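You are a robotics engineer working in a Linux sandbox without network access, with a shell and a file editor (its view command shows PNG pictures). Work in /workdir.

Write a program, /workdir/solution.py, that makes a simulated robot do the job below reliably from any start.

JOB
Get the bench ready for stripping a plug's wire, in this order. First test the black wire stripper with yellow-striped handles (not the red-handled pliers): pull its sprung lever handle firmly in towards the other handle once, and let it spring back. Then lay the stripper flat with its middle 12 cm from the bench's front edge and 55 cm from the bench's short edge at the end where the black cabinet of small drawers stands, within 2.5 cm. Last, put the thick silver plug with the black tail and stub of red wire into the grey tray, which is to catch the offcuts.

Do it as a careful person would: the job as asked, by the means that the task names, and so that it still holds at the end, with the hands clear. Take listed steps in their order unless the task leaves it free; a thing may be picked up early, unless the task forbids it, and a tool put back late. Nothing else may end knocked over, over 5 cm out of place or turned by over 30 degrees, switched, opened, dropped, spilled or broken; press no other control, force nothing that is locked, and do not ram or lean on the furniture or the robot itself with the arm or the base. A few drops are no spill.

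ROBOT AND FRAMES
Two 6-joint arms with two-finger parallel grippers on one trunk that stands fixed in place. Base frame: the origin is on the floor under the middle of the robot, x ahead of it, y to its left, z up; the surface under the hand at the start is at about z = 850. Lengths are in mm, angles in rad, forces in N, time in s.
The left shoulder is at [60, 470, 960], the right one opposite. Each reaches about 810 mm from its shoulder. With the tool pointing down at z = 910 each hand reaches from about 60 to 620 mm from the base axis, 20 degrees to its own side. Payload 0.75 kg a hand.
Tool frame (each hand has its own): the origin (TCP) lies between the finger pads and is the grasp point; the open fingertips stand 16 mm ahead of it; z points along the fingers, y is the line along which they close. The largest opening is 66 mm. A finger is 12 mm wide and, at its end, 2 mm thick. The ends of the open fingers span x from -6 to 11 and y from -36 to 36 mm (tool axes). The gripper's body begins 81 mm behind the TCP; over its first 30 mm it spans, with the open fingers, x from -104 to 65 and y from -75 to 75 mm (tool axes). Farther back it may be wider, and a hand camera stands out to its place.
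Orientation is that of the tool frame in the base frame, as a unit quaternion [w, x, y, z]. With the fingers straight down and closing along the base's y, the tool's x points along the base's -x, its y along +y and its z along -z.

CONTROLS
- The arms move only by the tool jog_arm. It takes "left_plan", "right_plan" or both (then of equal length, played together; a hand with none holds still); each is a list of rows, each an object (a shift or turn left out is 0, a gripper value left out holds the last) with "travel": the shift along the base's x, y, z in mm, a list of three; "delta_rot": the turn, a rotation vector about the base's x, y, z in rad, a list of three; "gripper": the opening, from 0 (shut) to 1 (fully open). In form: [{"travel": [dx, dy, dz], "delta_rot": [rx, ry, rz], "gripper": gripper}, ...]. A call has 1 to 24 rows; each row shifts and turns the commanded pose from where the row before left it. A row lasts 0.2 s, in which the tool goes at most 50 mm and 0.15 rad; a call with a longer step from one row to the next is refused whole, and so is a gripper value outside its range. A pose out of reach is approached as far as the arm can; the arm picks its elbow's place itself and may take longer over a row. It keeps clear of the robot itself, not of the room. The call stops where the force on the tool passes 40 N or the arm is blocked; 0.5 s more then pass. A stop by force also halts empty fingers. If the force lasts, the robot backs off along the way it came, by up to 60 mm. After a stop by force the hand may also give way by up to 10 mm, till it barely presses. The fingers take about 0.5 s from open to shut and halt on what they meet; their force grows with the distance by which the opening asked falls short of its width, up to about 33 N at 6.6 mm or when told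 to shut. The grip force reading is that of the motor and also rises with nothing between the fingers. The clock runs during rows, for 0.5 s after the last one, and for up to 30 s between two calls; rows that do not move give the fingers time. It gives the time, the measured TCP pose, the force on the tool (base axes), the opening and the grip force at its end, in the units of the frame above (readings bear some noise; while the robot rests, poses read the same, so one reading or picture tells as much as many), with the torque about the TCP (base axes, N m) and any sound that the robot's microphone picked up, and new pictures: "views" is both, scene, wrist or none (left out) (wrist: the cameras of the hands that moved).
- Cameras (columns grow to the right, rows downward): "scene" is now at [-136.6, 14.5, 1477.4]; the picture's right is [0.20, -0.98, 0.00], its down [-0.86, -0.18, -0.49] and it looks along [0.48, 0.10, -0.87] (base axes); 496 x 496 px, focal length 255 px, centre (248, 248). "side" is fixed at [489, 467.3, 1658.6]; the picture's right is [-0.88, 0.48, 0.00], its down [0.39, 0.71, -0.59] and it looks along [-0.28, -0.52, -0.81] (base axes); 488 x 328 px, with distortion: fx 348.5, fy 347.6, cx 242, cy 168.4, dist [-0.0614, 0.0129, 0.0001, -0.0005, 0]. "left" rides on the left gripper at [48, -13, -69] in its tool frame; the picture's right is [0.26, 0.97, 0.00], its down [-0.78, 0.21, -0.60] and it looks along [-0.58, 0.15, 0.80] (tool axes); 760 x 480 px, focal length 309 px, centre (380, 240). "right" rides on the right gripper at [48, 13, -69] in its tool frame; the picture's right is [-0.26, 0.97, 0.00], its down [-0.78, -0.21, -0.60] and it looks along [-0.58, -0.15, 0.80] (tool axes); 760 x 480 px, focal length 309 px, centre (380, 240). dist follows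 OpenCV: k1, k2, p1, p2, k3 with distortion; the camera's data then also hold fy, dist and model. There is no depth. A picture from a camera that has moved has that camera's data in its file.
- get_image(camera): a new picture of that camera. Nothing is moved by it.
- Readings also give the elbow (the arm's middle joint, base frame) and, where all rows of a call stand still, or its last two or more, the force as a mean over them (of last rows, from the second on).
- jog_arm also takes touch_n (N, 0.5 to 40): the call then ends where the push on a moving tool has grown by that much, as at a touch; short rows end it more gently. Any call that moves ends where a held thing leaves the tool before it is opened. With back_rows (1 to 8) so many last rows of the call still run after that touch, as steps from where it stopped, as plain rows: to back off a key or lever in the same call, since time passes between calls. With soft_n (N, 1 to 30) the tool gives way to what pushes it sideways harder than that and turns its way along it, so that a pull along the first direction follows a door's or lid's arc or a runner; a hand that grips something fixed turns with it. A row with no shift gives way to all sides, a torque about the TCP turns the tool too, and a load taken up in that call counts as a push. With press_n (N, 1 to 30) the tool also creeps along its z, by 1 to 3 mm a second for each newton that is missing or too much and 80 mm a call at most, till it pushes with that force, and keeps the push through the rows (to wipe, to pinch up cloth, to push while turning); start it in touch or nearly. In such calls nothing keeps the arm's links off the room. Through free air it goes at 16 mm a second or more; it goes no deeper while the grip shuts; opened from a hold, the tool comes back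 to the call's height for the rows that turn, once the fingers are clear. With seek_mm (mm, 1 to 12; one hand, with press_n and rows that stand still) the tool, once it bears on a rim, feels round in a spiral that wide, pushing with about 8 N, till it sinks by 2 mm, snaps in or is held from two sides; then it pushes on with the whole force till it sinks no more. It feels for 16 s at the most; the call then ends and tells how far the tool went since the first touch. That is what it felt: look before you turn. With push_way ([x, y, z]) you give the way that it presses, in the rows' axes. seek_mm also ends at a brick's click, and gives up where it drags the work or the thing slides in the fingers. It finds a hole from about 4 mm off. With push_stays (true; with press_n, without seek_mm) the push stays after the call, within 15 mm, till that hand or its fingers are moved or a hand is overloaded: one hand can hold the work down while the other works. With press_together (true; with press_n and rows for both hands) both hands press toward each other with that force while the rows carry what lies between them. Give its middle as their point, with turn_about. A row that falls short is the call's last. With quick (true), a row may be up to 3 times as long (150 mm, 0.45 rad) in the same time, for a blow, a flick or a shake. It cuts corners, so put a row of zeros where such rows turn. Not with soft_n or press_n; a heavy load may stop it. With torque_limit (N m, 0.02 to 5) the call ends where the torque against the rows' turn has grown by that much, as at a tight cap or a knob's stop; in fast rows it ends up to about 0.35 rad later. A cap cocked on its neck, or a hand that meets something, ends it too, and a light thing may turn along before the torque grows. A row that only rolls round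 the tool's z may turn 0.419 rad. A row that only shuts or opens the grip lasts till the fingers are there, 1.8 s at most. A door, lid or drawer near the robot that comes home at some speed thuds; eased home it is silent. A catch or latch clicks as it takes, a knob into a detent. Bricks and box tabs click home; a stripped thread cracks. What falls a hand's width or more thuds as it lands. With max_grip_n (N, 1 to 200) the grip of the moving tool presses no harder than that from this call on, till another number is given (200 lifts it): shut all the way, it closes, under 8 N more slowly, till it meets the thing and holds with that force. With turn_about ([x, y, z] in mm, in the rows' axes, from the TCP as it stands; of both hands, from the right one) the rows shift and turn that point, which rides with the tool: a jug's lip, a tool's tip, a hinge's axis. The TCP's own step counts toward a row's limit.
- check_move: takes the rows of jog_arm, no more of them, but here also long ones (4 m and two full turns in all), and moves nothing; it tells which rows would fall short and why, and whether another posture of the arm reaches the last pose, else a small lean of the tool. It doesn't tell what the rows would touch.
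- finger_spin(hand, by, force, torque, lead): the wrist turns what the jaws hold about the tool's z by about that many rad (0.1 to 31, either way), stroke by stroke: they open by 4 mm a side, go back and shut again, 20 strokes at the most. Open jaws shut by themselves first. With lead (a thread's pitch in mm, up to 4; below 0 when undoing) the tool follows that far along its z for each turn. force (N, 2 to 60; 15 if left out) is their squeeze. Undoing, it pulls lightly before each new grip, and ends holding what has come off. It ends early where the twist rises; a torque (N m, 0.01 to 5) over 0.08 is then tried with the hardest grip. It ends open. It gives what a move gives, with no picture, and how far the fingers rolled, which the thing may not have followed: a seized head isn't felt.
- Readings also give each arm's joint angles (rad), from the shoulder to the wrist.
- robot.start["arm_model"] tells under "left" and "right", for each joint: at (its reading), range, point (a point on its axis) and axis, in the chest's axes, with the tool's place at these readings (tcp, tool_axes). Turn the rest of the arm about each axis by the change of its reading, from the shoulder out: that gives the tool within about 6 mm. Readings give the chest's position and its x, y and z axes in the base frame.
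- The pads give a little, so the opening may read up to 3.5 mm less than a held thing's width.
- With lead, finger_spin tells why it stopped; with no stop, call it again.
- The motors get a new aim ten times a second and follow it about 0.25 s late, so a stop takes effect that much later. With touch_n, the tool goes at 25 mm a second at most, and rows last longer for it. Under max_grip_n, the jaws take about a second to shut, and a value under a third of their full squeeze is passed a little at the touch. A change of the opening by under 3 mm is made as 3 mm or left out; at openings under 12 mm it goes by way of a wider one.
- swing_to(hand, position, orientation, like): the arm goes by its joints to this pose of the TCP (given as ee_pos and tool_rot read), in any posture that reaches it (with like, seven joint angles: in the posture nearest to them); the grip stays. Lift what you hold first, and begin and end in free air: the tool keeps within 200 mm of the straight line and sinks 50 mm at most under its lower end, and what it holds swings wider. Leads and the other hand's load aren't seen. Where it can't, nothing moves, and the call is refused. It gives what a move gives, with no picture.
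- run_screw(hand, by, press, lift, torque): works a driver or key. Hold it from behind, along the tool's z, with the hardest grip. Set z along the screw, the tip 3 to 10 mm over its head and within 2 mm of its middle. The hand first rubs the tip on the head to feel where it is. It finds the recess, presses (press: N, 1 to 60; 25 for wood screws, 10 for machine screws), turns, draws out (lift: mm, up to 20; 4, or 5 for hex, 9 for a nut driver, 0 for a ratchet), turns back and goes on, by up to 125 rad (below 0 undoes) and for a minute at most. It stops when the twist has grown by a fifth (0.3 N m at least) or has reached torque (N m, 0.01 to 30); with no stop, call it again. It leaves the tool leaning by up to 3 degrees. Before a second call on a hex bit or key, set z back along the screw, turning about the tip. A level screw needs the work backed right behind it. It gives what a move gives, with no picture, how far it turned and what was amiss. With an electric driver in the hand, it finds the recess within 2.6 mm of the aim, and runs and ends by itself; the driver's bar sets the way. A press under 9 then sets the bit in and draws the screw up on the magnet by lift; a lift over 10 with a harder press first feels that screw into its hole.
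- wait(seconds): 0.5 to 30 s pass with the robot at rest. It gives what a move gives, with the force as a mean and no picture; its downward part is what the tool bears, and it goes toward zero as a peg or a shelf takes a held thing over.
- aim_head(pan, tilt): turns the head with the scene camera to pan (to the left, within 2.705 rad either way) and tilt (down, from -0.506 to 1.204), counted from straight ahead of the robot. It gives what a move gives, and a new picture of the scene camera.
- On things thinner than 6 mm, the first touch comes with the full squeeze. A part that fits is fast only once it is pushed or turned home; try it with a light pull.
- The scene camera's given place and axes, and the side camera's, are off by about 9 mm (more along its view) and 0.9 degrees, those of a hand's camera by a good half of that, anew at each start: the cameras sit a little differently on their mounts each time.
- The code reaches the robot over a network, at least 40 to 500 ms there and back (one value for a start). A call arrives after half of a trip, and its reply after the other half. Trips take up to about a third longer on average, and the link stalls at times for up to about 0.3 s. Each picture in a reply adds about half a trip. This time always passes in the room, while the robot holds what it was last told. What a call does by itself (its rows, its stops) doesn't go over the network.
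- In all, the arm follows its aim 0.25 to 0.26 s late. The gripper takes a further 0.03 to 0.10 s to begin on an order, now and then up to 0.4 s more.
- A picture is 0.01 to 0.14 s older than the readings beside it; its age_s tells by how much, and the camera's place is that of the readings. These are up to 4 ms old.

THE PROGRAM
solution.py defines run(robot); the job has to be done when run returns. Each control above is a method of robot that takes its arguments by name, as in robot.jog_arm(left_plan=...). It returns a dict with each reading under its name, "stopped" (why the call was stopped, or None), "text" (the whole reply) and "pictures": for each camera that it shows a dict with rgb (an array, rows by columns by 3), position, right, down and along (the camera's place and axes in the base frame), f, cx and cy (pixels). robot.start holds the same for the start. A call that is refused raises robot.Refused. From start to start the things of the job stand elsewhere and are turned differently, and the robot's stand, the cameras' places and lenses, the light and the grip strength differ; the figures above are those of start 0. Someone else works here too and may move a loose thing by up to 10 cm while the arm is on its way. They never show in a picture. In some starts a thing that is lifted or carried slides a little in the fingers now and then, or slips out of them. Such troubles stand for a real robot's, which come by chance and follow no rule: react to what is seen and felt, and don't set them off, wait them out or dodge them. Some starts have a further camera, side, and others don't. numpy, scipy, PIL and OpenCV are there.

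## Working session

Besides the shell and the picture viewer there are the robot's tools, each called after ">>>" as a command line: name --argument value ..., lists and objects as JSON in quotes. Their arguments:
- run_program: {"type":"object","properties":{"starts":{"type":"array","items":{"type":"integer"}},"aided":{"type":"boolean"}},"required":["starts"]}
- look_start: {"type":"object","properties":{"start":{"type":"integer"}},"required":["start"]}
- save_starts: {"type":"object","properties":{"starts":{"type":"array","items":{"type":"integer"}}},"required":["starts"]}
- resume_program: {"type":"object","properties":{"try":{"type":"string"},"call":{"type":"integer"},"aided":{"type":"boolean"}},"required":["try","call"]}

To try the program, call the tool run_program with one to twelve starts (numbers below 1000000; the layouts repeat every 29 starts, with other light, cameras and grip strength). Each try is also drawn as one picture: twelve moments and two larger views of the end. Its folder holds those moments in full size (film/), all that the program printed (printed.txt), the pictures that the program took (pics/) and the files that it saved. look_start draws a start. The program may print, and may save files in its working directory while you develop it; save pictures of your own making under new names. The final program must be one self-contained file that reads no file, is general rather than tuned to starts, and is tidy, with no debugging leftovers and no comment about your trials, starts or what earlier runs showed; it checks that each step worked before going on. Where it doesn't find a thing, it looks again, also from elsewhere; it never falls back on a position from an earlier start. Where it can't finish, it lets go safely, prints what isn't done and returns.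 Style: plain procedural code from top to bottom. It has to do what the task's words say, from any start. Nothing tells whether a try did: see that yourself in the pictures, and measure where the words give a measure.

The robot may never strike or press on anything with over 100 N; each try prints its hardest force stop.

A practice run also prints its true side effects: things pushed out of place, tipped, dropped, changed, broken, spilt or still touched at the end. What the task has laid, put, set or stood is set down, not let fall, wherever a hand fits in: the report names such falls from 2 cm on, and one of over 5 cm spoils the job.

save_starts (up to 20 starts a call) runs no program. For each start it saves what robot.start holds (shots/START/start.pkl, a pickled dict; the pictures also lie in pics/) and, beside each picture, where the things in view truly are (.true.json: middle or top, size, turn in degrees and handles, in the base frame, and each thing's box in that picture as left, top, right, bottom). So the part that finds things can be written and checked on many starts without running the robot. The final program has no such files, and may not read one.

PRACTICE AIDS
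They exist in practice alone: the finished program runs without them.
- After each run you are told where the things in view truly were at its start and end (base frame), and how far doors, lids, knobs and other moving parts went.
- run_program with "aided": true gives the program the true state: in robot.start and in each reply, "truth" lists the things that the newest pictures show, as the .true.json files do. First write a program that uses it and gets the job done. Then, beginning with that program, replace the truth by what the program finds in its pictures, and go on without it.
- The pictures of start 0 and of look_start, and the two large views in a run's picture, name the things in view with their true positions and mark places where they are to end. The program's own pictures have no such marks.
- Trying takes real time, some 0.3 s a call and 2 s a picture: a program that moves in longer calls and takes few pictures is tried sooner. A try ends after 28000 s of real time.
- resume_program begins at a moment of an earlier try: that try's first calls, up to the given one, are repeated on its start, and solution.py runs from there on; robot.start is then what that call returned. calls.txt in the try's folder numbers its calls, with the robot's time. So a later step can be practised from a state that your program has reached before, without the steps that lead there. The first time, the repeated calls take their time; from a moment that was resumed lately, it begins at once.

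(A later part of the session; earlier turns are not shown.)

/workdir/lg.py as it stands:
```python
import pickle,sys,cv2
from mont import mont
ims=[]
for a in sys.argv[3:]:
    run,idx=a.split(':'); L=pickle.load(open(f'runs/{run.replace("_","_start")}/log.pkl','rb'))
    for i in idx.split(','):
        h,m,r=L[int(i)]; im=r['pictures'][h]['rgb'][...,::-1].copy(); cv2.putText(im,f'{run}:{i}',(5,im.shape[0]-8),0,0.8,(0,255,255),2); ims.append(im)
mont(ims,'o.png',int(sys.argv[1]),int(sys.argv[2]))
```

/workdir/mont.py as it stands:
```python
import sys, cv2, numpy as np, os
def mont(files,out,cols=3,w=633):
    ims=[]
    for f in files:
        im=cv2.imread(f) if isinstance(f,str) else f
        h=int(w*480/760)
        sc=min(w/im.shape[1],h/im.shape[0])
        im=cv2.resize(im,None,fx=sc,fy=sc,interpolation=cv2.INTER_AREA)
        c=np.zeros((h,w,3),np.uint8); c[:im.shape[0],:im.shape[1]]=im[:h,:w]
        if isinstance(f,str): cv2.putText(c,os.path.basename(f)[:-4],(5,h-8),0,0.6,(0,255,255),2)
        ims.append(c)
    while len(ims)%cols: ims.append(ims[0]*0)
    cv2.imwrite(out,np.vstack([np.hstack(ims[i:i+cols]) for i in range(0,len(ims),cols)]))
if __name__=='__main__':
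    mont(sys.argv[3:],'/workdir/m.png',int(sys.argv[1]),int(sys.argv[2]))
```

```bash
cd /workdir && python sm.py 009; grep "^r t\|'grey'\|ends\|lighter" runs/009_start21/trace.txt | cut -c1-135 | sed -n '8,100p'
```

```text
== runs/009_start6 OK
  shifts ['[ -92 -214 0 ]', '[ 5 -1 0 ]', '[ 6 -2 0 ]'] ends ['ends [[35.0, -7.0, 0.0], [-31.0, -7.0, 0.0]]'] scenes 4 looks 23
   l wmax 524 Fmax 20 held z (30, 11) sq ['47.7/29']
   r wmax 551 Fmax 23 held z (46, 15) sq []
   fits [0.72, 0.89, 0.94, 1.0]
== runs/009_start9 OK
  shifts ['[ -19 -197 0 ]', '[ -85 -264 0 ]', '[-4 -4 0 ]', '[-3 -5 0 ]'] ends ['ends [[-34.0, 27.0, 0.0], [31.0, 13.0, 0.0]]'] scenes 4 looks 34
   l wmax 538 Fmax 20 held z (29, 12) sq ['47.5/21']
   r wmax 540 Fmax 24 held z (46, 13) sq []
   fits [0.89, 0.89, 0.92, 0.97]
== runs/009_start11 OK
  shifts ['[ 5 -193 0 ]', '[-5 -8 0 ]', '[-5 -8 0 ]'] ends ['ends [[32.0, 4.0, 0.0], [-34.0, -5.0, 0.0]]'] scenes 4 looks 23
   l wmax 578 Fmax 26 held z (34, 10) sq ['47.5/32']
   r wmax 462 Fmax 14 held z (46, 12) sq []
   fits [0.86, 0.94, 0.94, 0.94]
== runs/009_start15 OK
  shifts ['[ -24 -139 0 ]', '[ 0 -7 0 ]', '[ 0 -7 0 ]'] ends ['ends [[-32.0, 9.0, 0.0], [34.0, 4.0, 0.0]]'] scenes 4 looks 24
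   l wmax 584 Fmax 26 held z (39, 11) sq ['47.3/32']
   r wmax 497 Fmax 19 held z (44, 13) sq []
   fits [0.75, 0.86, 0.92, 0.94]
== runs/009_start21 OK
  shifts ['[ -52 -194 0 ]', '[ -97 -147 0 ]', '[ 1 -4 0 ]', '[ 2 -5 0 ]'] ends ['ends [[-6.0, 16.0, 0.0], [56.0, 38.0, 0.0]]', 'ends [[34.0, 2.0, 0.0], [-32.0, -7.0, 0.0]]'] scenes 4 looks 39
   l wmax 537 Fmax 21 held z (33, 11) sq ['47.5/32']
   r wmax 553 Fmax 24 held z (51, 24) sq []
   fits [0.47, 0.78, 0.89, 0.94]
== runs/009_start24 OK
  shifts ['[ 78 -208 0 ]', '[ 5 -1 0 ]', '[ 5 -1 0 ]'] ends ['ends [[-25.0, 2.0, 0.0], [41.0, 2.0, 0.0]]'] scenes 4 looks 30
   l wmax 546 Fmax 23 held z (32, 11) sq ['46.4/24']
   r wmax 557 Fmax 32 held z (49, 22) sq []
    ! r t117 [ 498.8 -107.6  915.3] [ 86. -11. -30.] err [ 0.6 -0.2  5.4] w495 F1 Fz1 o0.0 g20 stopped in row 3 (right hand): the held thing left the tool; 
   fits [0.81, 0.94, 1.0, 1.0]
r t142 [456.2 -79.6 946.4] [124. -14.  -6.] err [-2.  -2.4 -0.9] w535 F15 Fz-0 o65.9 g0  
r t145 [459.6 -56.7 904.3] [125. -15.  -6.] err [-0.1 -2.5  0.3] w538 F23 Fz-1 o65.9 g0  
r t148 [460.1 -55.5 904.4] [124. -15.  -6.] err  w538 F21 Fz0 o40.0 g0  
r t149 [460.5 -47.1 894.7] [124. -15.  -7.] err [-0.2 -0.3 -0.7] w541 F22 Fz1 o40.0 g0  
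r t150 [461.3 -36.  887.2] [124. -16.  -7.] err [0.  1.5 1.5] w545 F17 Fz0 o40.0 g0  
r t151 [462.8 -33.9 880.3] [124. -16.  -7.] err [1.3 0.9 2.1] w545 F8 Fz4 o40.0 g0  
r t152 [462.9 -33.  874. ] [124. -16.  -7.] err [1.4 1.8 2.7] w545 F7 Fz5 o40.0 g0  
r t153 [462.  -33.8 871.3] [124. -16.  -7.] err [0.5 1.  0.4] w543 F21 Fz12 o40.0 g0  
r t154 [461.9 -34.  871.3] [124. -16.  -7.] err [-0.1 -0.2 -1.5] w543 F23 Fz11 o39.8 g0  
r t156 [461.2 -34.4 870.9] [124. -16.  -7.] err  w543 F4 Fz4 o18.2 g33  
r t157 [456.2 -39.2 879.5] [124. -13.  -6.] err [ -5.   -4.8 -27.4] w548 F9 Fz-7 o18.2 g33  
r t158 [461.1 -33.4 902.7] [124. -16.  -7.] err [-0.1  1.  -4.2] w552 F9 Fz-9 o18.2 g33  
r t159 [462.1 -32.7 909.6] [124. -16.  -7.] err [0.9 1.7 2.7] w553 F16 Fz-4 o18.2 g33  
r t160 [452.  -80.6 915.1] [118. -14.  -7.] err [1.3 2.5 6.2] w522 F24 Fz-1 o18.2 g33  
r t161 [ 441.  -133.   913.3] [111. -10.  -7.] err [1.7 0.4 4.4] w491 F22 Fz-1 o18.2 g33  
r t162 [ 427.9 -183.3  912.5] [105.  -7.  -7.] err [0.  0.5 3.6] w461 F20 Fz-2 o18.2 g33  
r t164 [ 416.9 -234.9  911.7] [98. -4. -7.] err [ 0.4 -0.8  2.8] w432 F18 Fz-3 o18.2 g33  
r t165 [ 405.4 -282.9  912.3] [92. -0. -7.] err [0.3 1.6 3.4] w410 F17 Fz-4 o18.2 g34  
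  see [ 402. -255.] 88 {'score': 0.31, 'grey': 0.31}
r t167 [ 402.  -240.2  918.9] [88. -1. -8.] err [-1.2 -3.2 10. ] w424 F16 Fz-2 o18.2 g33  
r t169 [ 406.1 -236.5  902.3] [88. -1. -7.] err [3.4 1.8 3.4] w424 F7 Fz6 o18.2 g33  
r t169 [ 403.1 -237.8  893.4] [88. -0. -7.] err [ 0.2 -0.1  0.1] w421 F8 Fz7 o18.2 g34  
r t170 [ 402.6 -237.4  884.4] [88. -0. -7.] err [-0.6 -0.4  0. ] w418 F7 Fz6 o18.2 g33  
r t171 [ 402.  -236.9  873.4] [88.  1. -7.] err [-1.2  0.1 -2. ] w418 F7 Fz5 o18.2 g33  
r t173 [ 401.8 -236.3  873.3] [88.  0. -7.] err  w417 F5 Fz5 o32.2 g0  
r t174 [ 398.8 -237.6  905.1] [88.  2. -6.] err [ -3.   -1.3 -18.8] w431 F10 Fz-10 o32.2 g0  
r t175 [ 402.3 -235.9  923.1] [88.  1. -7.] err [ 0.5  0.4 -0.8] w435 F10 Fz-10 o32.2 g0  
r t176 [ 409.8 -276.4 1027.9] [92. -0. -1.] err [4.8 6.1 1.9] w480 F9 Fz-9 o65.9 g0  
  see [ 406. -258.] 92 {'score': 0.82, 'grey': 0.82}
r t179 [ 406.9 -279.3  978.4] [92. -1. -1.] err [ 0.8 -4.3 12.4] w447 F11 Fz4 o65.9 g0  
  see [ 402. -255.] 92 {'score': 0.77, 'grey': 0.77}
  see [ 374. -228.] 112 {'score': 0.78, 'darker': 0.75, 'lighter': 0.82}
ends [[-6.0, 16.0, 0.0], [56.0, 38.0, 0.0]]
r t183 [ 390.1 -269.3 1013.9] [112.   1.  -0.] err [ -0.3   0.4 -12.1] w466 F9 Fz-9 o65.9 g0  
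  see [ 390. -266.] -72 {'score': 0.74, 'darker': 0.62, 'lighter': 0.85}
r t186 [ 389.6 -262.9  970.6] [109.  -2.  -0.] err [ 0.7  1.2 19.6] w437 F8 Fz7 o65.9 g0  
  see [ 386. -262.] -76 {'score': 0.75, 'darker': 0.61, 'lighter': 0.9}
r t188 [ 382.5 -251.8  906.3] [104.  -0.   0.] err [-1.3 -0.5  0.3] w415 F7 Fz6 o65.9 g0  
  see [ 388. -256.] -68 {'score': 0.7, 'darker': 0.6, 'lighter': 0.8}
r t191 [ 381.5 -251.5  902.9] [104.  -0.  -0.] err  w413 F8 Fz6 o40.0 g0  
r t192 [ 380.  -246.8  894.6] [107.   0.   0.] err [-1.  -1.1  2.1] w413 F5 Fz4 o40.0 g0  
r t193 [ 381.7 -242.   886.3] [110.  -0.  -0.] err [ 1.  -0.2  0.7] w413 F6 Fz6 o40.0 g0  
r t194 [ 382.2 -237.7  880. ] [112.  -1.  -0.] err [1.8 0.7 2.7] w413 F10 Fz10 o39.8 g0  
r t195 [ 381.  -237.5  870.2] [112.   0.  -0.] err [ 0.6  0.9 -0.8] w412 F9 Fz8 o39.9 g0  
r t196 [ 380.5 -237.7  868. ] [112.   0.  -0.] err [0.1 0.7 0.5] w411 F16 Fz14 o39.5 g0  
r t197 [ 380.6 -237.7  867.9] [112.   0.  -0.] err [ 0.1  0.  -1.6] w411 F14 Fz13 o39.6 g0  
r t198 [ 381.4 -237.6  867.7] [112.  -0.  -0.] err  w410 F12 Fz10 o18.1 g33  
r t199 [ 374.8 -242.2  882.5] [112.   3.   1.] err [ -6.6  -4.6 -21.2] w417 F10 Fz-10 o18.1 g33  
r t200 [ 381.8 -237.8  903.7] [112.   0.   0.] err [ 0.4 -0.2  0. ] w422 F9 Fz-9 o18.1 g33  
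r t202 [ 405.7 -280.5  910.1] [92. -1.  0.] err [2.2 3.5 4.9] w420 F10 Fz-6 o18.1 g33  
  see [ 378. -255.] 92 {'score': 0.33, 'grey': 0.33}
r t204 [ 379.8 -238.6  910.2] [92. -1. -0.] err [ 0.7 -3.   5. ] w420 F3 Fz-2 o18.1 g33  
r t205 [ 381.7 -234.4  905.9] [92. -2. -1.] err [ 2.3  2.6 10.7] w418 F7 Fz7 o18.1 g33  
r t206 [ 378.5 -235.3  895. ] [92. -0. -1.] err [-0.9  1.7 -0.2] w415 F7 Fz7 o18.1 g33  
r t207 [ 377.5 -236.1  885.1] [92.  0. -0.] err [-1.7 -0.1 -0.9] w413 F7 Fz6 o18.1 g33  
r t208 [ 379.7 -236.5  876.8] [92.  0. -0.] err [ 0.6 -0.9  0.7] w413 F8 Fz7 o18.1 g33  
r t209 [ 380.7 -235.5  869.9] [92.  0. -0.] err [ 1.6  0.1 -0.3] w412 F8 Fz7 o18.1 g33  
r t210 [ 380.2 -235.8  868.2] [92.  0. -0.] err  w411 F6 Fz6 o32.2 g0  
r t211 [ 377.2 -239.3  902.2] [92.  2.  1.] err [ -3.   -3.5 -18. ] w426 F10 Fz-10 o32.1 g0  
r t212 [ 380.9 -236.2  920.1] [92.  0. -0.] err [ 0.7 -0.4 -0.1] w429 F9 Fz-9 o32.1 g0  
r t213 [ 381.8 -234.1  950. ] [92.  0. -0.] err [0.9 2.1 0. ] w442 F9 Fz-8 o32.1 g0  
r t215 [ 402.9 -281.9 1024.9] [92.  0. -0.] err [-0.6  2.1 -1.1] w472 F8 Fz-8 o65.9 g0  
  see [ 378. -264.] 92 {'score': 0.77, 'grey': 0.77}
r t217 [ 381.9 -279.3  972.5] [92. -0. -0.] err [2.8 1.7 6.5] w429 F17 Fz2 o65.9 g0  
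  see [ 377. -261.] 92 {'score': 0.78, 'grey': 0.78}
  see [ 380. -263.] -80 {'score': 0.8, 'darker': 0.81, 'lighter': 0.79}
ends [[34.0, 2.0, 0.0], [-32.0, -7.0, 0.0]]
r t223 [ 311.6 -444.7 1073.2] [ 1. -2.  1.] err [1.5 1.9 3.2] w405 F8 Fz-8 o65.9 g0  
```

```bash
cd /workdir && grep -B3 "^ends" runs/009_start21/trace.txt | grep look; python lg.py 3 620 009_21:28,29,30,31,32,33,34,35,36
```

```text
  look 33
  look 40
```

View /workdir/o.png

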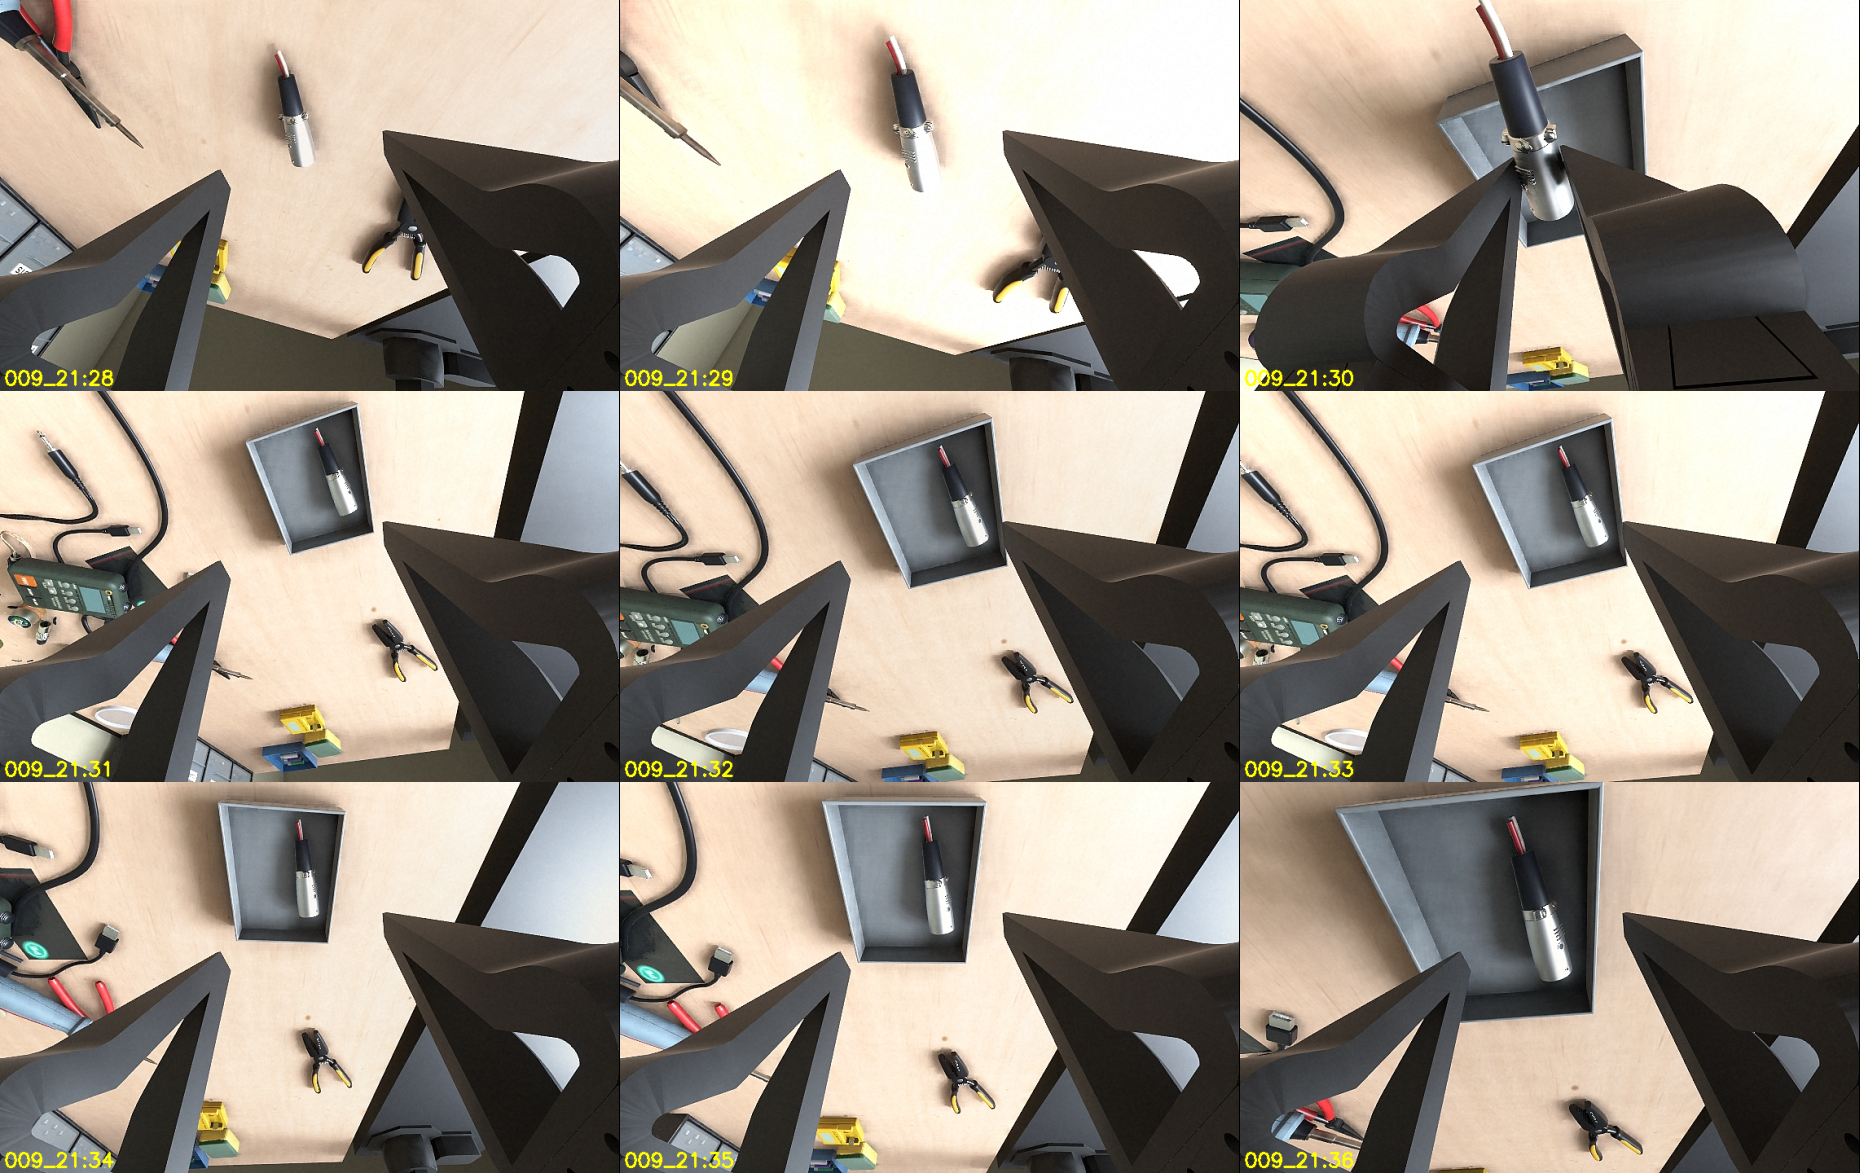

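```bash
cd /workdir && grep -B3 -A2 "w5[6-9]" runs/009_start11/trace.txt runs/009_start15/trace.txt | grep " t[0-9]" | cut -c1-160;  grep -v "see \[\|look" runs/009_start9/trace.txt | cut -c1-130 | sed -n '28,75p'
```

```text
runs/009_start11/trace.txt-l t74 [314.5  -0.  873.6] [-62.   5.   1.] err [-0.8 -0.1  1.4] w551 F7 Fz4 o11.4 g33  
runs/009_start11/trace.txt-l t75 [314.7  -0.5 867.9] [-62.   5.   2.] err [-0.6 -0.6  1. ] w551 F10 Fz7 o11.4 g33  
runs/009_start11/trace.txt-l t76 [314.6  -0.4 867.2] [-62.   5.   2.] err  w551 F5 Fz4 o25.3 g0  
runs/009_start11/trace.txt:l t78 [313.2   3.4 889.9] [-62.   5.   4.] err [ -1.4   3.8 -27. ] w560 F9 Fz-9 o25.3 g0  
runs/009_start11/trace.txt:l t79 [315.8  -2.1 916.6] [-62.   5.   2.] err [ 1.2 -1.7 -0.3] w566 F7 Fz-7 o25.3 g0  
runs/009_start11/trace.txt:l t80 [316.6  -3.8 954. ] [-62.   5.   2.] err [ 0.8 -1.7  4. ] w578 F10 Fz-8 o25.3 g0  
runs/009_start11/trace.txt-l t82 [ 300.9  272.9 1164.4] [-18.   1.  -1.] err [ 4.6 -7.2 13.6] w509 F9 Fz-9 o8.8 g0  
runs/009_start15/trace.txt-l t72 [401.  123.  904.9] [-113.    6.   -2.] err [ 1.   1.8 17.4] w488 F17 Fz-2 o11.6 g33  
runs/009_start15/trace.txt-l t73 [390.6  80.5 885.7] [-96.   4.  -2.] err [ 3.  -0.3 -1.8] w512 F19 Fz-3 o11.6 g33  
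runs/009_start15/trace.txt-l t74 [373.8  40.7 885.6] [-79.   4.  -2.] err [-1.4  0.4 -1.9] w535 F22 Fz-2 o11.6 g33  
runs/009_start15/trace.txt:l t75 [362.2  -0.1 888.6] [-62.   3.  -2.] err [-0.6  0.1  1.1] w565 F26 Fz-4 o11.6 g33  
runs/009_start15/trace.txt:l t76 [363.2  -1.6 884.1] [-62.   3.  -2.] err [ 0.5 -1.4  4.5] w565 F4 Fz4 o11.6 g33  
runs/009_start15/trace.txt:l t77 [363.4  -1.4 875.9] [-61.   3.  -2.] err [ 0.6 -1.2  0.8] w564 F6 Fz5 o11.6 g33  
runs/009_start15/trace.txt:l t78 [362.   -1.2 866.3] [-62.   3.  -2.] err [-0.8 -1.  -0.6] w560 F10 Fz6 o11.6 g33  
runs/009_start15/trace.txt-l t79 [365.7   1.3 864.4] [-62.   3.  -3.] err  w559 F22 Fz10 o25.2 g0  
runs/009_start15/trace.txt:l t81 [360.9   2.2 895.8] [-62.   3.  -0.] err [ -4.8   0.9 -19.7] w570 F8 Fz-6 o25.5 g0  
runs/009_start15/trace.txt:l t82 [364.8   0.8 907.2] [-62.   3.  -2.] err [-0.9 -0.5 -8.3] w572 F7 Fz-6 o25.5 g0  
runs/009_start15/trace.txt:l t82 [368.    0.5 916.7] [-62.   3.  -3.] err [ 2.3 -0.8  1.2] w572 F13 Fz-5 o25.5 g0  
runs/009_start15/trace.txt:l t84 [370.5  -2.2 960. ] [-62.   3.  -4.] err [ 2.5 -2.7 10. ] w584 F14 Fz-7 o25.5 g0  
runs/009_start15/trace.txt-l t86 [ 350.6  266.1 1152.3] [-17.   1.  -0.] err [ 5.8 -8.4  2.6] w529 F6 Fz-6 o7.1 g0  
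  fit 1.0 [362.9 231.5 847.2] [85.3 -1.8 -2.1]
  edge 1.6 352.9 0.72 352.9 0.72
l t49 [ 332.5  277.7 1075.2] [-89.  -0.  -1.] err [-5.2  5.6  8.6] w457 F5 Fz1 o65.6 g0  
  fit 1.0 [356.8 224.6 850.3] [84.5 -2.6 -1.3]
  edge 3.1 139.2 0.64 139.2 0.64
shift [ -19.17462782 -197.14049668    0.        ]
l t53 [ 340.1  297.6 1028.2] [-85.   0.   0.] err [-0.7 -2.3  1.6] w425 F7 Fz5 o65.6 g0  
  fit 1.0 [356.  223.6 849.3] [84.3 -2.1 -1.9]
l t57 [342.4 284.9 954.9] [-85.   0.  -0.] err [0.8 0.9 3.7] w389 F7 Fz7 o65.6 g0  
  fit 1.0 [352.9 220.4 849.5] [83.9 -2.3 -1.5]
l t60 [339.8 272.8 909.6] [-85.   0.  -0.] err [0.1 0.4 1.6] w373 F7 Fz7 o65.6 g0  
l t64 [ 338.4  292.9 1011. ] [-85.  -2.   1.] err [  0.6  -3.  -15. ] w420 F8 Fz-8 o65.6 g0  
  fit 0.89 [446.2 295.4 853.6] [129.1  -3.   -0.6]
l t68 [ 379.4  338.9 1036.9] [-41.   1.  -1.] err [-2.6  1.   7.7] w439 F14 Fz-6 o65.6 g0  
  fit 1.0 [447.8 295.5 850.7] [129.1  -2.7  -1.1]
l t72 [396.3 329.9 957.3] [-40.   0.  -0.] err [1.3 1.6 5.6] w413 F6 Fz6 o65.6 g0  
  fit 1.0 [445.2 292.  850.1] [128.7  -2.8  -0.9]
l t76 [399.3 320.9 908.6] [-40.   0.   0.] err [0.  1.3 0.6] w400 F6 Fz6 o65.6 g0  
  fit 0.92 [443.8 289.8 850.1] [128.4  -2.7  -0.7]
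l t79 [397.8 321.2 933.7] [-40.  -0.   2.] err [ -1.3   0.2 -16.3] w415 F10 Fz-9 o65.6 g0  
l t80 [398.3 320.1 950.9] [-40.  -0.   0.] err [-0.8 -0.9  0.9] w417 F8 Fz-7 o65.6 g0  
l t83 [ 389.2  458.6 1159.6] [-17.   0.  -1.] err [ 4.2 -4.3  7.9] w515 F13 Fz-10 o8.8 g0  
  fit 1.0 [450.9 301.4 846.3] [129.7  -0.5  -1.8]
  edge 1.6 285.4 0.7 285.4 0.7
l t88 [ 396.1  346.2 1073.1] [-89.  -0.  -1.] err [-1.1  3.6  6.4] w476 F6 Fz6 o65.8 g0  
  fit 1.0 [447.3 296.7 850.2] [129.2  -0.   -1.4]
  edge 3.1 205.1 0.63 205.1 0.63
shift [ -85.14891501 -264.63804961    0.        ]
l t92 [ 383.6  339.  1018.4] [-40.  -0.   2.] err [ 0.6 -0.1 -8.9] w439 F14 Fz5 o65.8 g0  
  fit 1.0 [446.9 295.4 850.4] [129.1  -2.5  -1.2]
l t96 [396.  329.3 961.4] [-40.   0.  -2.] err [1.9 1.1 9.8] w411 F7 Fz7 o65.8 g0  
  fit 1.0 [445.1 291.9 850.3] [128.7  -2.9  -0.9]
l t100 [397.3 321.6 909.5] [-40.   0.   0.] err [-1.8  2.1  1.4] w398 F7 Fz6 o65.8 g0  
  fit 0.97 [443.4 289.7 850.6] [128.2  -2.1  -0.6]
l t103 [396.8 321.3 906.6] [-40.  -0.   0.] err  w397 F6 Fz5 o31.9 g0  
l t105 [399.3 315.3 893.9] [-41.   1.   0.] err [-1.  -1.1  1.1] w396 F6 Fz5 o31.9 g0  
l t106 [403.4 313.  886.2] [-41.   2.  -0.] err [ 1.  -0.5  1.3] w395 F6 Fz6 o31.9 g0  
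l t107 [403.4 310.4 878.1] [-41.   2.  -0.] err [-0.3 -1.3  0.9] w394 F7 Fz7 o31.9 g0  
l t108 [403.6 310.  868.9] [-41.   2.   0.] err [-0.1 -1.7 -0.2] w393 F7 Fz6 o31.9 g0  
l t110 [403.7 310.5 868.2] [-41.   2.   0.] err  w393 F8 Fz7 o11.7 g21  
l t111 [398.8 312.9 872.2] [-41.   2.   3.] err [ -4.9   2.4 -16. ] w396 F11 Fz-11 o11.7 g21  
l t112 [404.1 310.5 885.4] [-41.   2.   1.] err [ 0.4  0.  -2.8] w400 F11 Fz-11 o11.7 g21  
l t114 [389.4 262.1 897.2] [-45.   2.  -0.] err [2.4 2.5 7. ] w410 F10 Fz-6 o11.7 g20  
l t115 [371.1 208.6 897.6] [-50.   3.  -0.] err [ 1.2 -0.2  7.4] w427 F15 Fz-3 o11.7 g21  
l t117 [352.6 158.  890.2] [-53.   2.   0.] err [-0.2  0.1  0. ] w448 F15 Fz-1 o11.7 g20  
l t118 [337.2 106.6 889.8] [-58.   2.   1.] err [ 1.5 -0.5 -0.4] w477 F15 Fz-1 o11.7 g21  
l t120 [318.5  56.4 888.7] [-62.   3.   0.] err [-0.1  0.2 -1.5] w504 F19 Fz-2 o11.7 g21  
l t121 [318.3  55.4 882. ] [-62.   2.   1.] err [-0.3 -0.8  2.3] w505 F8 Fz2 o11.7 g21  
```

```bash
cd /workdir && grep "^r t\|'silver'" runs/009_start24/trace.txt | cut -c1-135 | sed -n '8,70p'
```

```text
  see [523.  -8.] 84 {'score': 0.47, 'black': 0.49, 'red': 0.35, 'silver': 0.56}
r t104 [506.8 -53.8 899.7] [ 84. -12. -26.] err [-0.7 -1.3 -0.8] w534 F22 Fz1 o66.0 g0  
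  see [527.  -1.] 84 {'score': 0.44, 'black': 0.65, 'red': -0.0, 'silver': 0.67}
r t107 [507.8 -51.6 900.1] [ 84. -12. -26.] err  w535 F12 Fz3 o40.0 g0  
r t108 [514.9 -35.1 889.8] [ 84. -13. -27.] err [-0.6 -0.9 -1.3] w543 F23 Fz1 o40.0 g0  
r t108 [522.3 -21.4 880.7] [ 84. -15. -29.] err [ 0.6 -1.2 -0.1] w549 F24 Fz1 o40.0 g0  
r t109 [523.9 -16.9 878.7] [ 84. -16. -30.] err [2.2 3.3 6.9] w549 F8 Fz6 o40.0 g0  
r t110 [522.  -18.8 872.3] [ 84. -15. -29.] err [0.3 1.4 0.5] w547 F8 Fz6 o40.0 g0  
r t112 [521.7 -18.6 872. ] [ 84. -15. -30.] err  w547 F5 Fz5 o18.4 g25  
r t113 [518.4 -21.7 878.6] [ 84. -13. -27.] err [ -3.3  -3.1 -29.4] w553 F12 Fz-7 o18.4 g25  
r t114 [522.4 -18.2 899.6] [ 84. -15. -29.] err [ 0.7  0.4 -8.4] w556 F9 Fz-9 o18.4 g25  
r t114 [523.7 -16.5 914.4] [ 84. -16. -30.] err [2.  2.1 6.4] w556 F32 Fz-0 o18.4 g25  
r t116 [509.9 -60.2 914.9] [ 85. -13. -30.] err [-1.1  1.8  5. ] w524 F26 Fz-1 o18.4 g25  
r t117 [ 498.8 -107.6  915.3] [ 86. -11. -30.] err [ 0.6 -0.2  5.4] w495 F1 Fz1 o0.0 g20 stopped in row 3 (right hand): the held thing 
r t118 [ 497.4 -108.5  915.8] [ 86. -10. -30.] err [-1.4 -0.9 -9.1] w496 F12 Fz-6 o0.0 g20  
r t119 [ 499.2 -107.3  920. ] [ 86. -10. -30.] err [ 0.4  0.3 -4.9] w499 F10 Fz-8 o0.0 g20  
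r t120 [ 499.  -107.   921.6] [ 86. -10. -30.] err [ 0.2  0.6 -3.3] w499 F8 Fz-6 o0.0 g20  
r t121 [ 499.1 -106.6  928.6] [ 87. -11. -31.] err [0.3 1.  3.7] w497 F23 Fz-1 o0.0 g19  
r t122 [ 499.5 -108.2  943.9] [ 86. -11. -31.] err [ 0.4 -1.6 -6.1] w503 F9 Fz-9 o0.0 g19  
r t122 [ 498.9 -106.6  949.8] [ 87. -11. -31.] err [-0.2  0.  -0.2] w505 F10 Fz-10 o0.0 g19  
r t124 [ 451.  -274.6 1038. ] [93.  0. -1.] err [ 4.   6.4 12. ] w517 F9 Fz-9 o65.6 g0  
r t126 [ 441.1 -271.9  975.3] [92. -1. -0.] err [-1.  -1.4  9.3] w477 F18 Fz4 o65.6 g0  
r t130 [ 471.9 -181.2 1023.3] [ 87.  -9. -14.] err [-2.4 -5.3  3.5] w518 F20 Fz-6 o65.6 g0  
  see [511. -57.] 80 {'score': 0.58, 'black': 0.58, 'red': 0.55, 'silver': 0.6}
r t133 [ 471.3 -150.9 1017.5] [ 80.  -8. -18.] err [ 0.4 -0.2  0.8] w519 F12 Fz-1 o65.6 g0  
  see [513. -56.] 80 {'score': 0.63, 'black': 0.63, 'red': 0.59, 'silver': 0.66}
r t136 [ 489.  -114.7  944.7] [ 80.  -8. -17.] err [-0.6 -2.5 -1.8] w527 F20 Fz-2 o65.6 g0  
  see [517. -55.] 80 {'score': 0.63, 'black': 0.61, 'red': 0.63, 'silver': 0.65}
r t138 [502.9 -94.3 903.6] [ 80.  -8. -18.] err [-0.3 -3.  -0.1] w534 F22 Fz-1 o65.6 g0  
  see [520. -55.] 80 {'score': 0.6, 'black': 0.58, 'red': 0.61, 'silver': 0.62}
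r t141 [503.2 -92.2 902.5] [ 80.  -8. -18.] err  w534 F23 Fz-0 o39.6 g0  
r t142 [509.2 -84.4 894.3] [ 80.  -8. -19.] err [ 0.3 -1.8  0.8] w540 F22 Fz2 o39.6 g0  
r t143 [513.3 -74.3 885.5] [ 80.  -8. -20.] err [-0.9 -0.4  0.2] w545 F23 Fz0 o39.6 g0  
r t144 [516.1 -70.6 876.6] [ 80.  -8. -20.] err [0.3 0.6 0.1] w546 F24 Fz0 o39.6 g0  
r t145 [517.6 -68.1 875.5] [ 80.  -8. -21.] err [1.8 3.1 4.8] w547 F6 Fz6 o39.6 g0  
r t145 [516.9 -68.5 874.7] [ 80.  -8. -20.] err [-0.7 -0.4 -6.7] w548 F12 Fz-0 o39.6 g0  
r t147 [516.1 -68.1 874.7] [ 80.  -8. -20.] err  w547 F4 Fz3 o18.0 g25  
r t148 [514.4 -69.2 889. ] [ 81.  -6. -19.] err [ -1.7  -1.1 -21.7] w555 F10 Fz-8 o18.0 g25  
r t149 [516.9 -68.6 905.5] [ 80.  -7. -20.] err [ 0.8 -0.5 -5.2] w557 F8 Fz-8 o18.0 g25  
r t150 [517.7 -68.  912.2] [ 80.  -8. -20.] err [1.6 0.1 1.5] w557 F11 Fz-6 o18.0 g25  
r t151 [ 503.6 -109.2  920.8] [ 82.  -7. -21.] err [-0.   2.9  8.5] w525 F26 Fz-1 o18.0 g25  
r t152 [ 489.6 -155.5  916.8] [ 85.  -5. -21.] err [0.1 0.6 4.5] w497 F22 Fz-1 o18.0 g25  
r t153 [ 476.4 -199.   914.4] [ 87.  -3. -21.] err [1.  1.2 2.1] w471 F19 Fz-2 o18.0 g25  
r t154 [ 461.5 -245.3  915.7] [ 90.  -2. -21.] err [ 0.2 -1.1  3.4] w447 F19 Fz-4 o18.0 g25  
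r t155 [ 447.6 -286.6  913.7] [ 92.   0. -21.] err [0.4 1.7 1.4] w430 F19 Fz-3 o18.0 g25  
r t157 [ 443.5 -267.3  917.8] [ 92.  -0. -21.] err [-4.7 -4.5  5.5] w433 F10 Fz-3 o18.0 g25  
r t158 [ 449.8 -264.3  911.5] [ 92.  -1. -21.] err [3.8 0.6 9.2] w433 F5 Fz4 o18.0 g25  
r t159 [ 448.1 -262.8  903.3] [ 92.  -0. -21.] err [2.1 2.1 1. ] w433 F6 Fz5 o18.0 g25  
r t160 [ 446.8 -264.3  894.7] [ 92.  -0. -20.] err [-0.6 -0.7  0.4] w430 F8 Fz6 o18.0 g25  
r t161 [ 448.6 -263.6  885.1] [ 92.   0. -20.] err [ 0.4 -0.8 -0.6] w430 F7 Fz6 o18.0 g25  
r t161 [ 448.2 -261.   879.8] [ 92.  -0. -21.] err [0.  1.8 2.5] w427 F9 Fz8 o18.0 g25  
r t162 [ 448.5 -261.2  879.3] [ 92.  -0. -21.] err [0.3 1.6 2. ] w427 F12 Fz11 o18.0 g26  
r t163 [ 448.5 -261.2  879.4] [ 92.  -0. -21.] err [ 0.   0.  -2.4] w427 F7 Fz6 o18.0 g25  
r t164 [ 447.8 -263.   877. ] [ 92.  -0. -20.] err  w427 F5 Fz4 o32.0 g0  
r t166 [ 442.8 -265.1  907.6] [ 92.   2. -20.] err [ -5.   -2.1 -19.7] w438 F9 Fz-9 o32.0 g0  
r t166 [ 448.2 -262.9  926.6] [ 92.   0. -20.] err [ 0.4  0.1 -0.7] w442 F11 Fz-11 o32.0 g0  
r t168 [ 451.5 -279.4 1033.3] [93. -1. -1.] err [4.5 3.1 7.3] w511 F13 Fz-8 o66.0 g0  
r t170 [ 440.8 -272.2  977.3] [92. -1. -0.] err [-1.3 -1.7 11.3] w477 F8 Fz7 o66.0 g0  
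r t176 [ 316.  -442.1 1068.8] [ 1. -1.  1.] err [ 6.   4.4 -1.2] w404 F14 Fz5 o66.0 g0  
```

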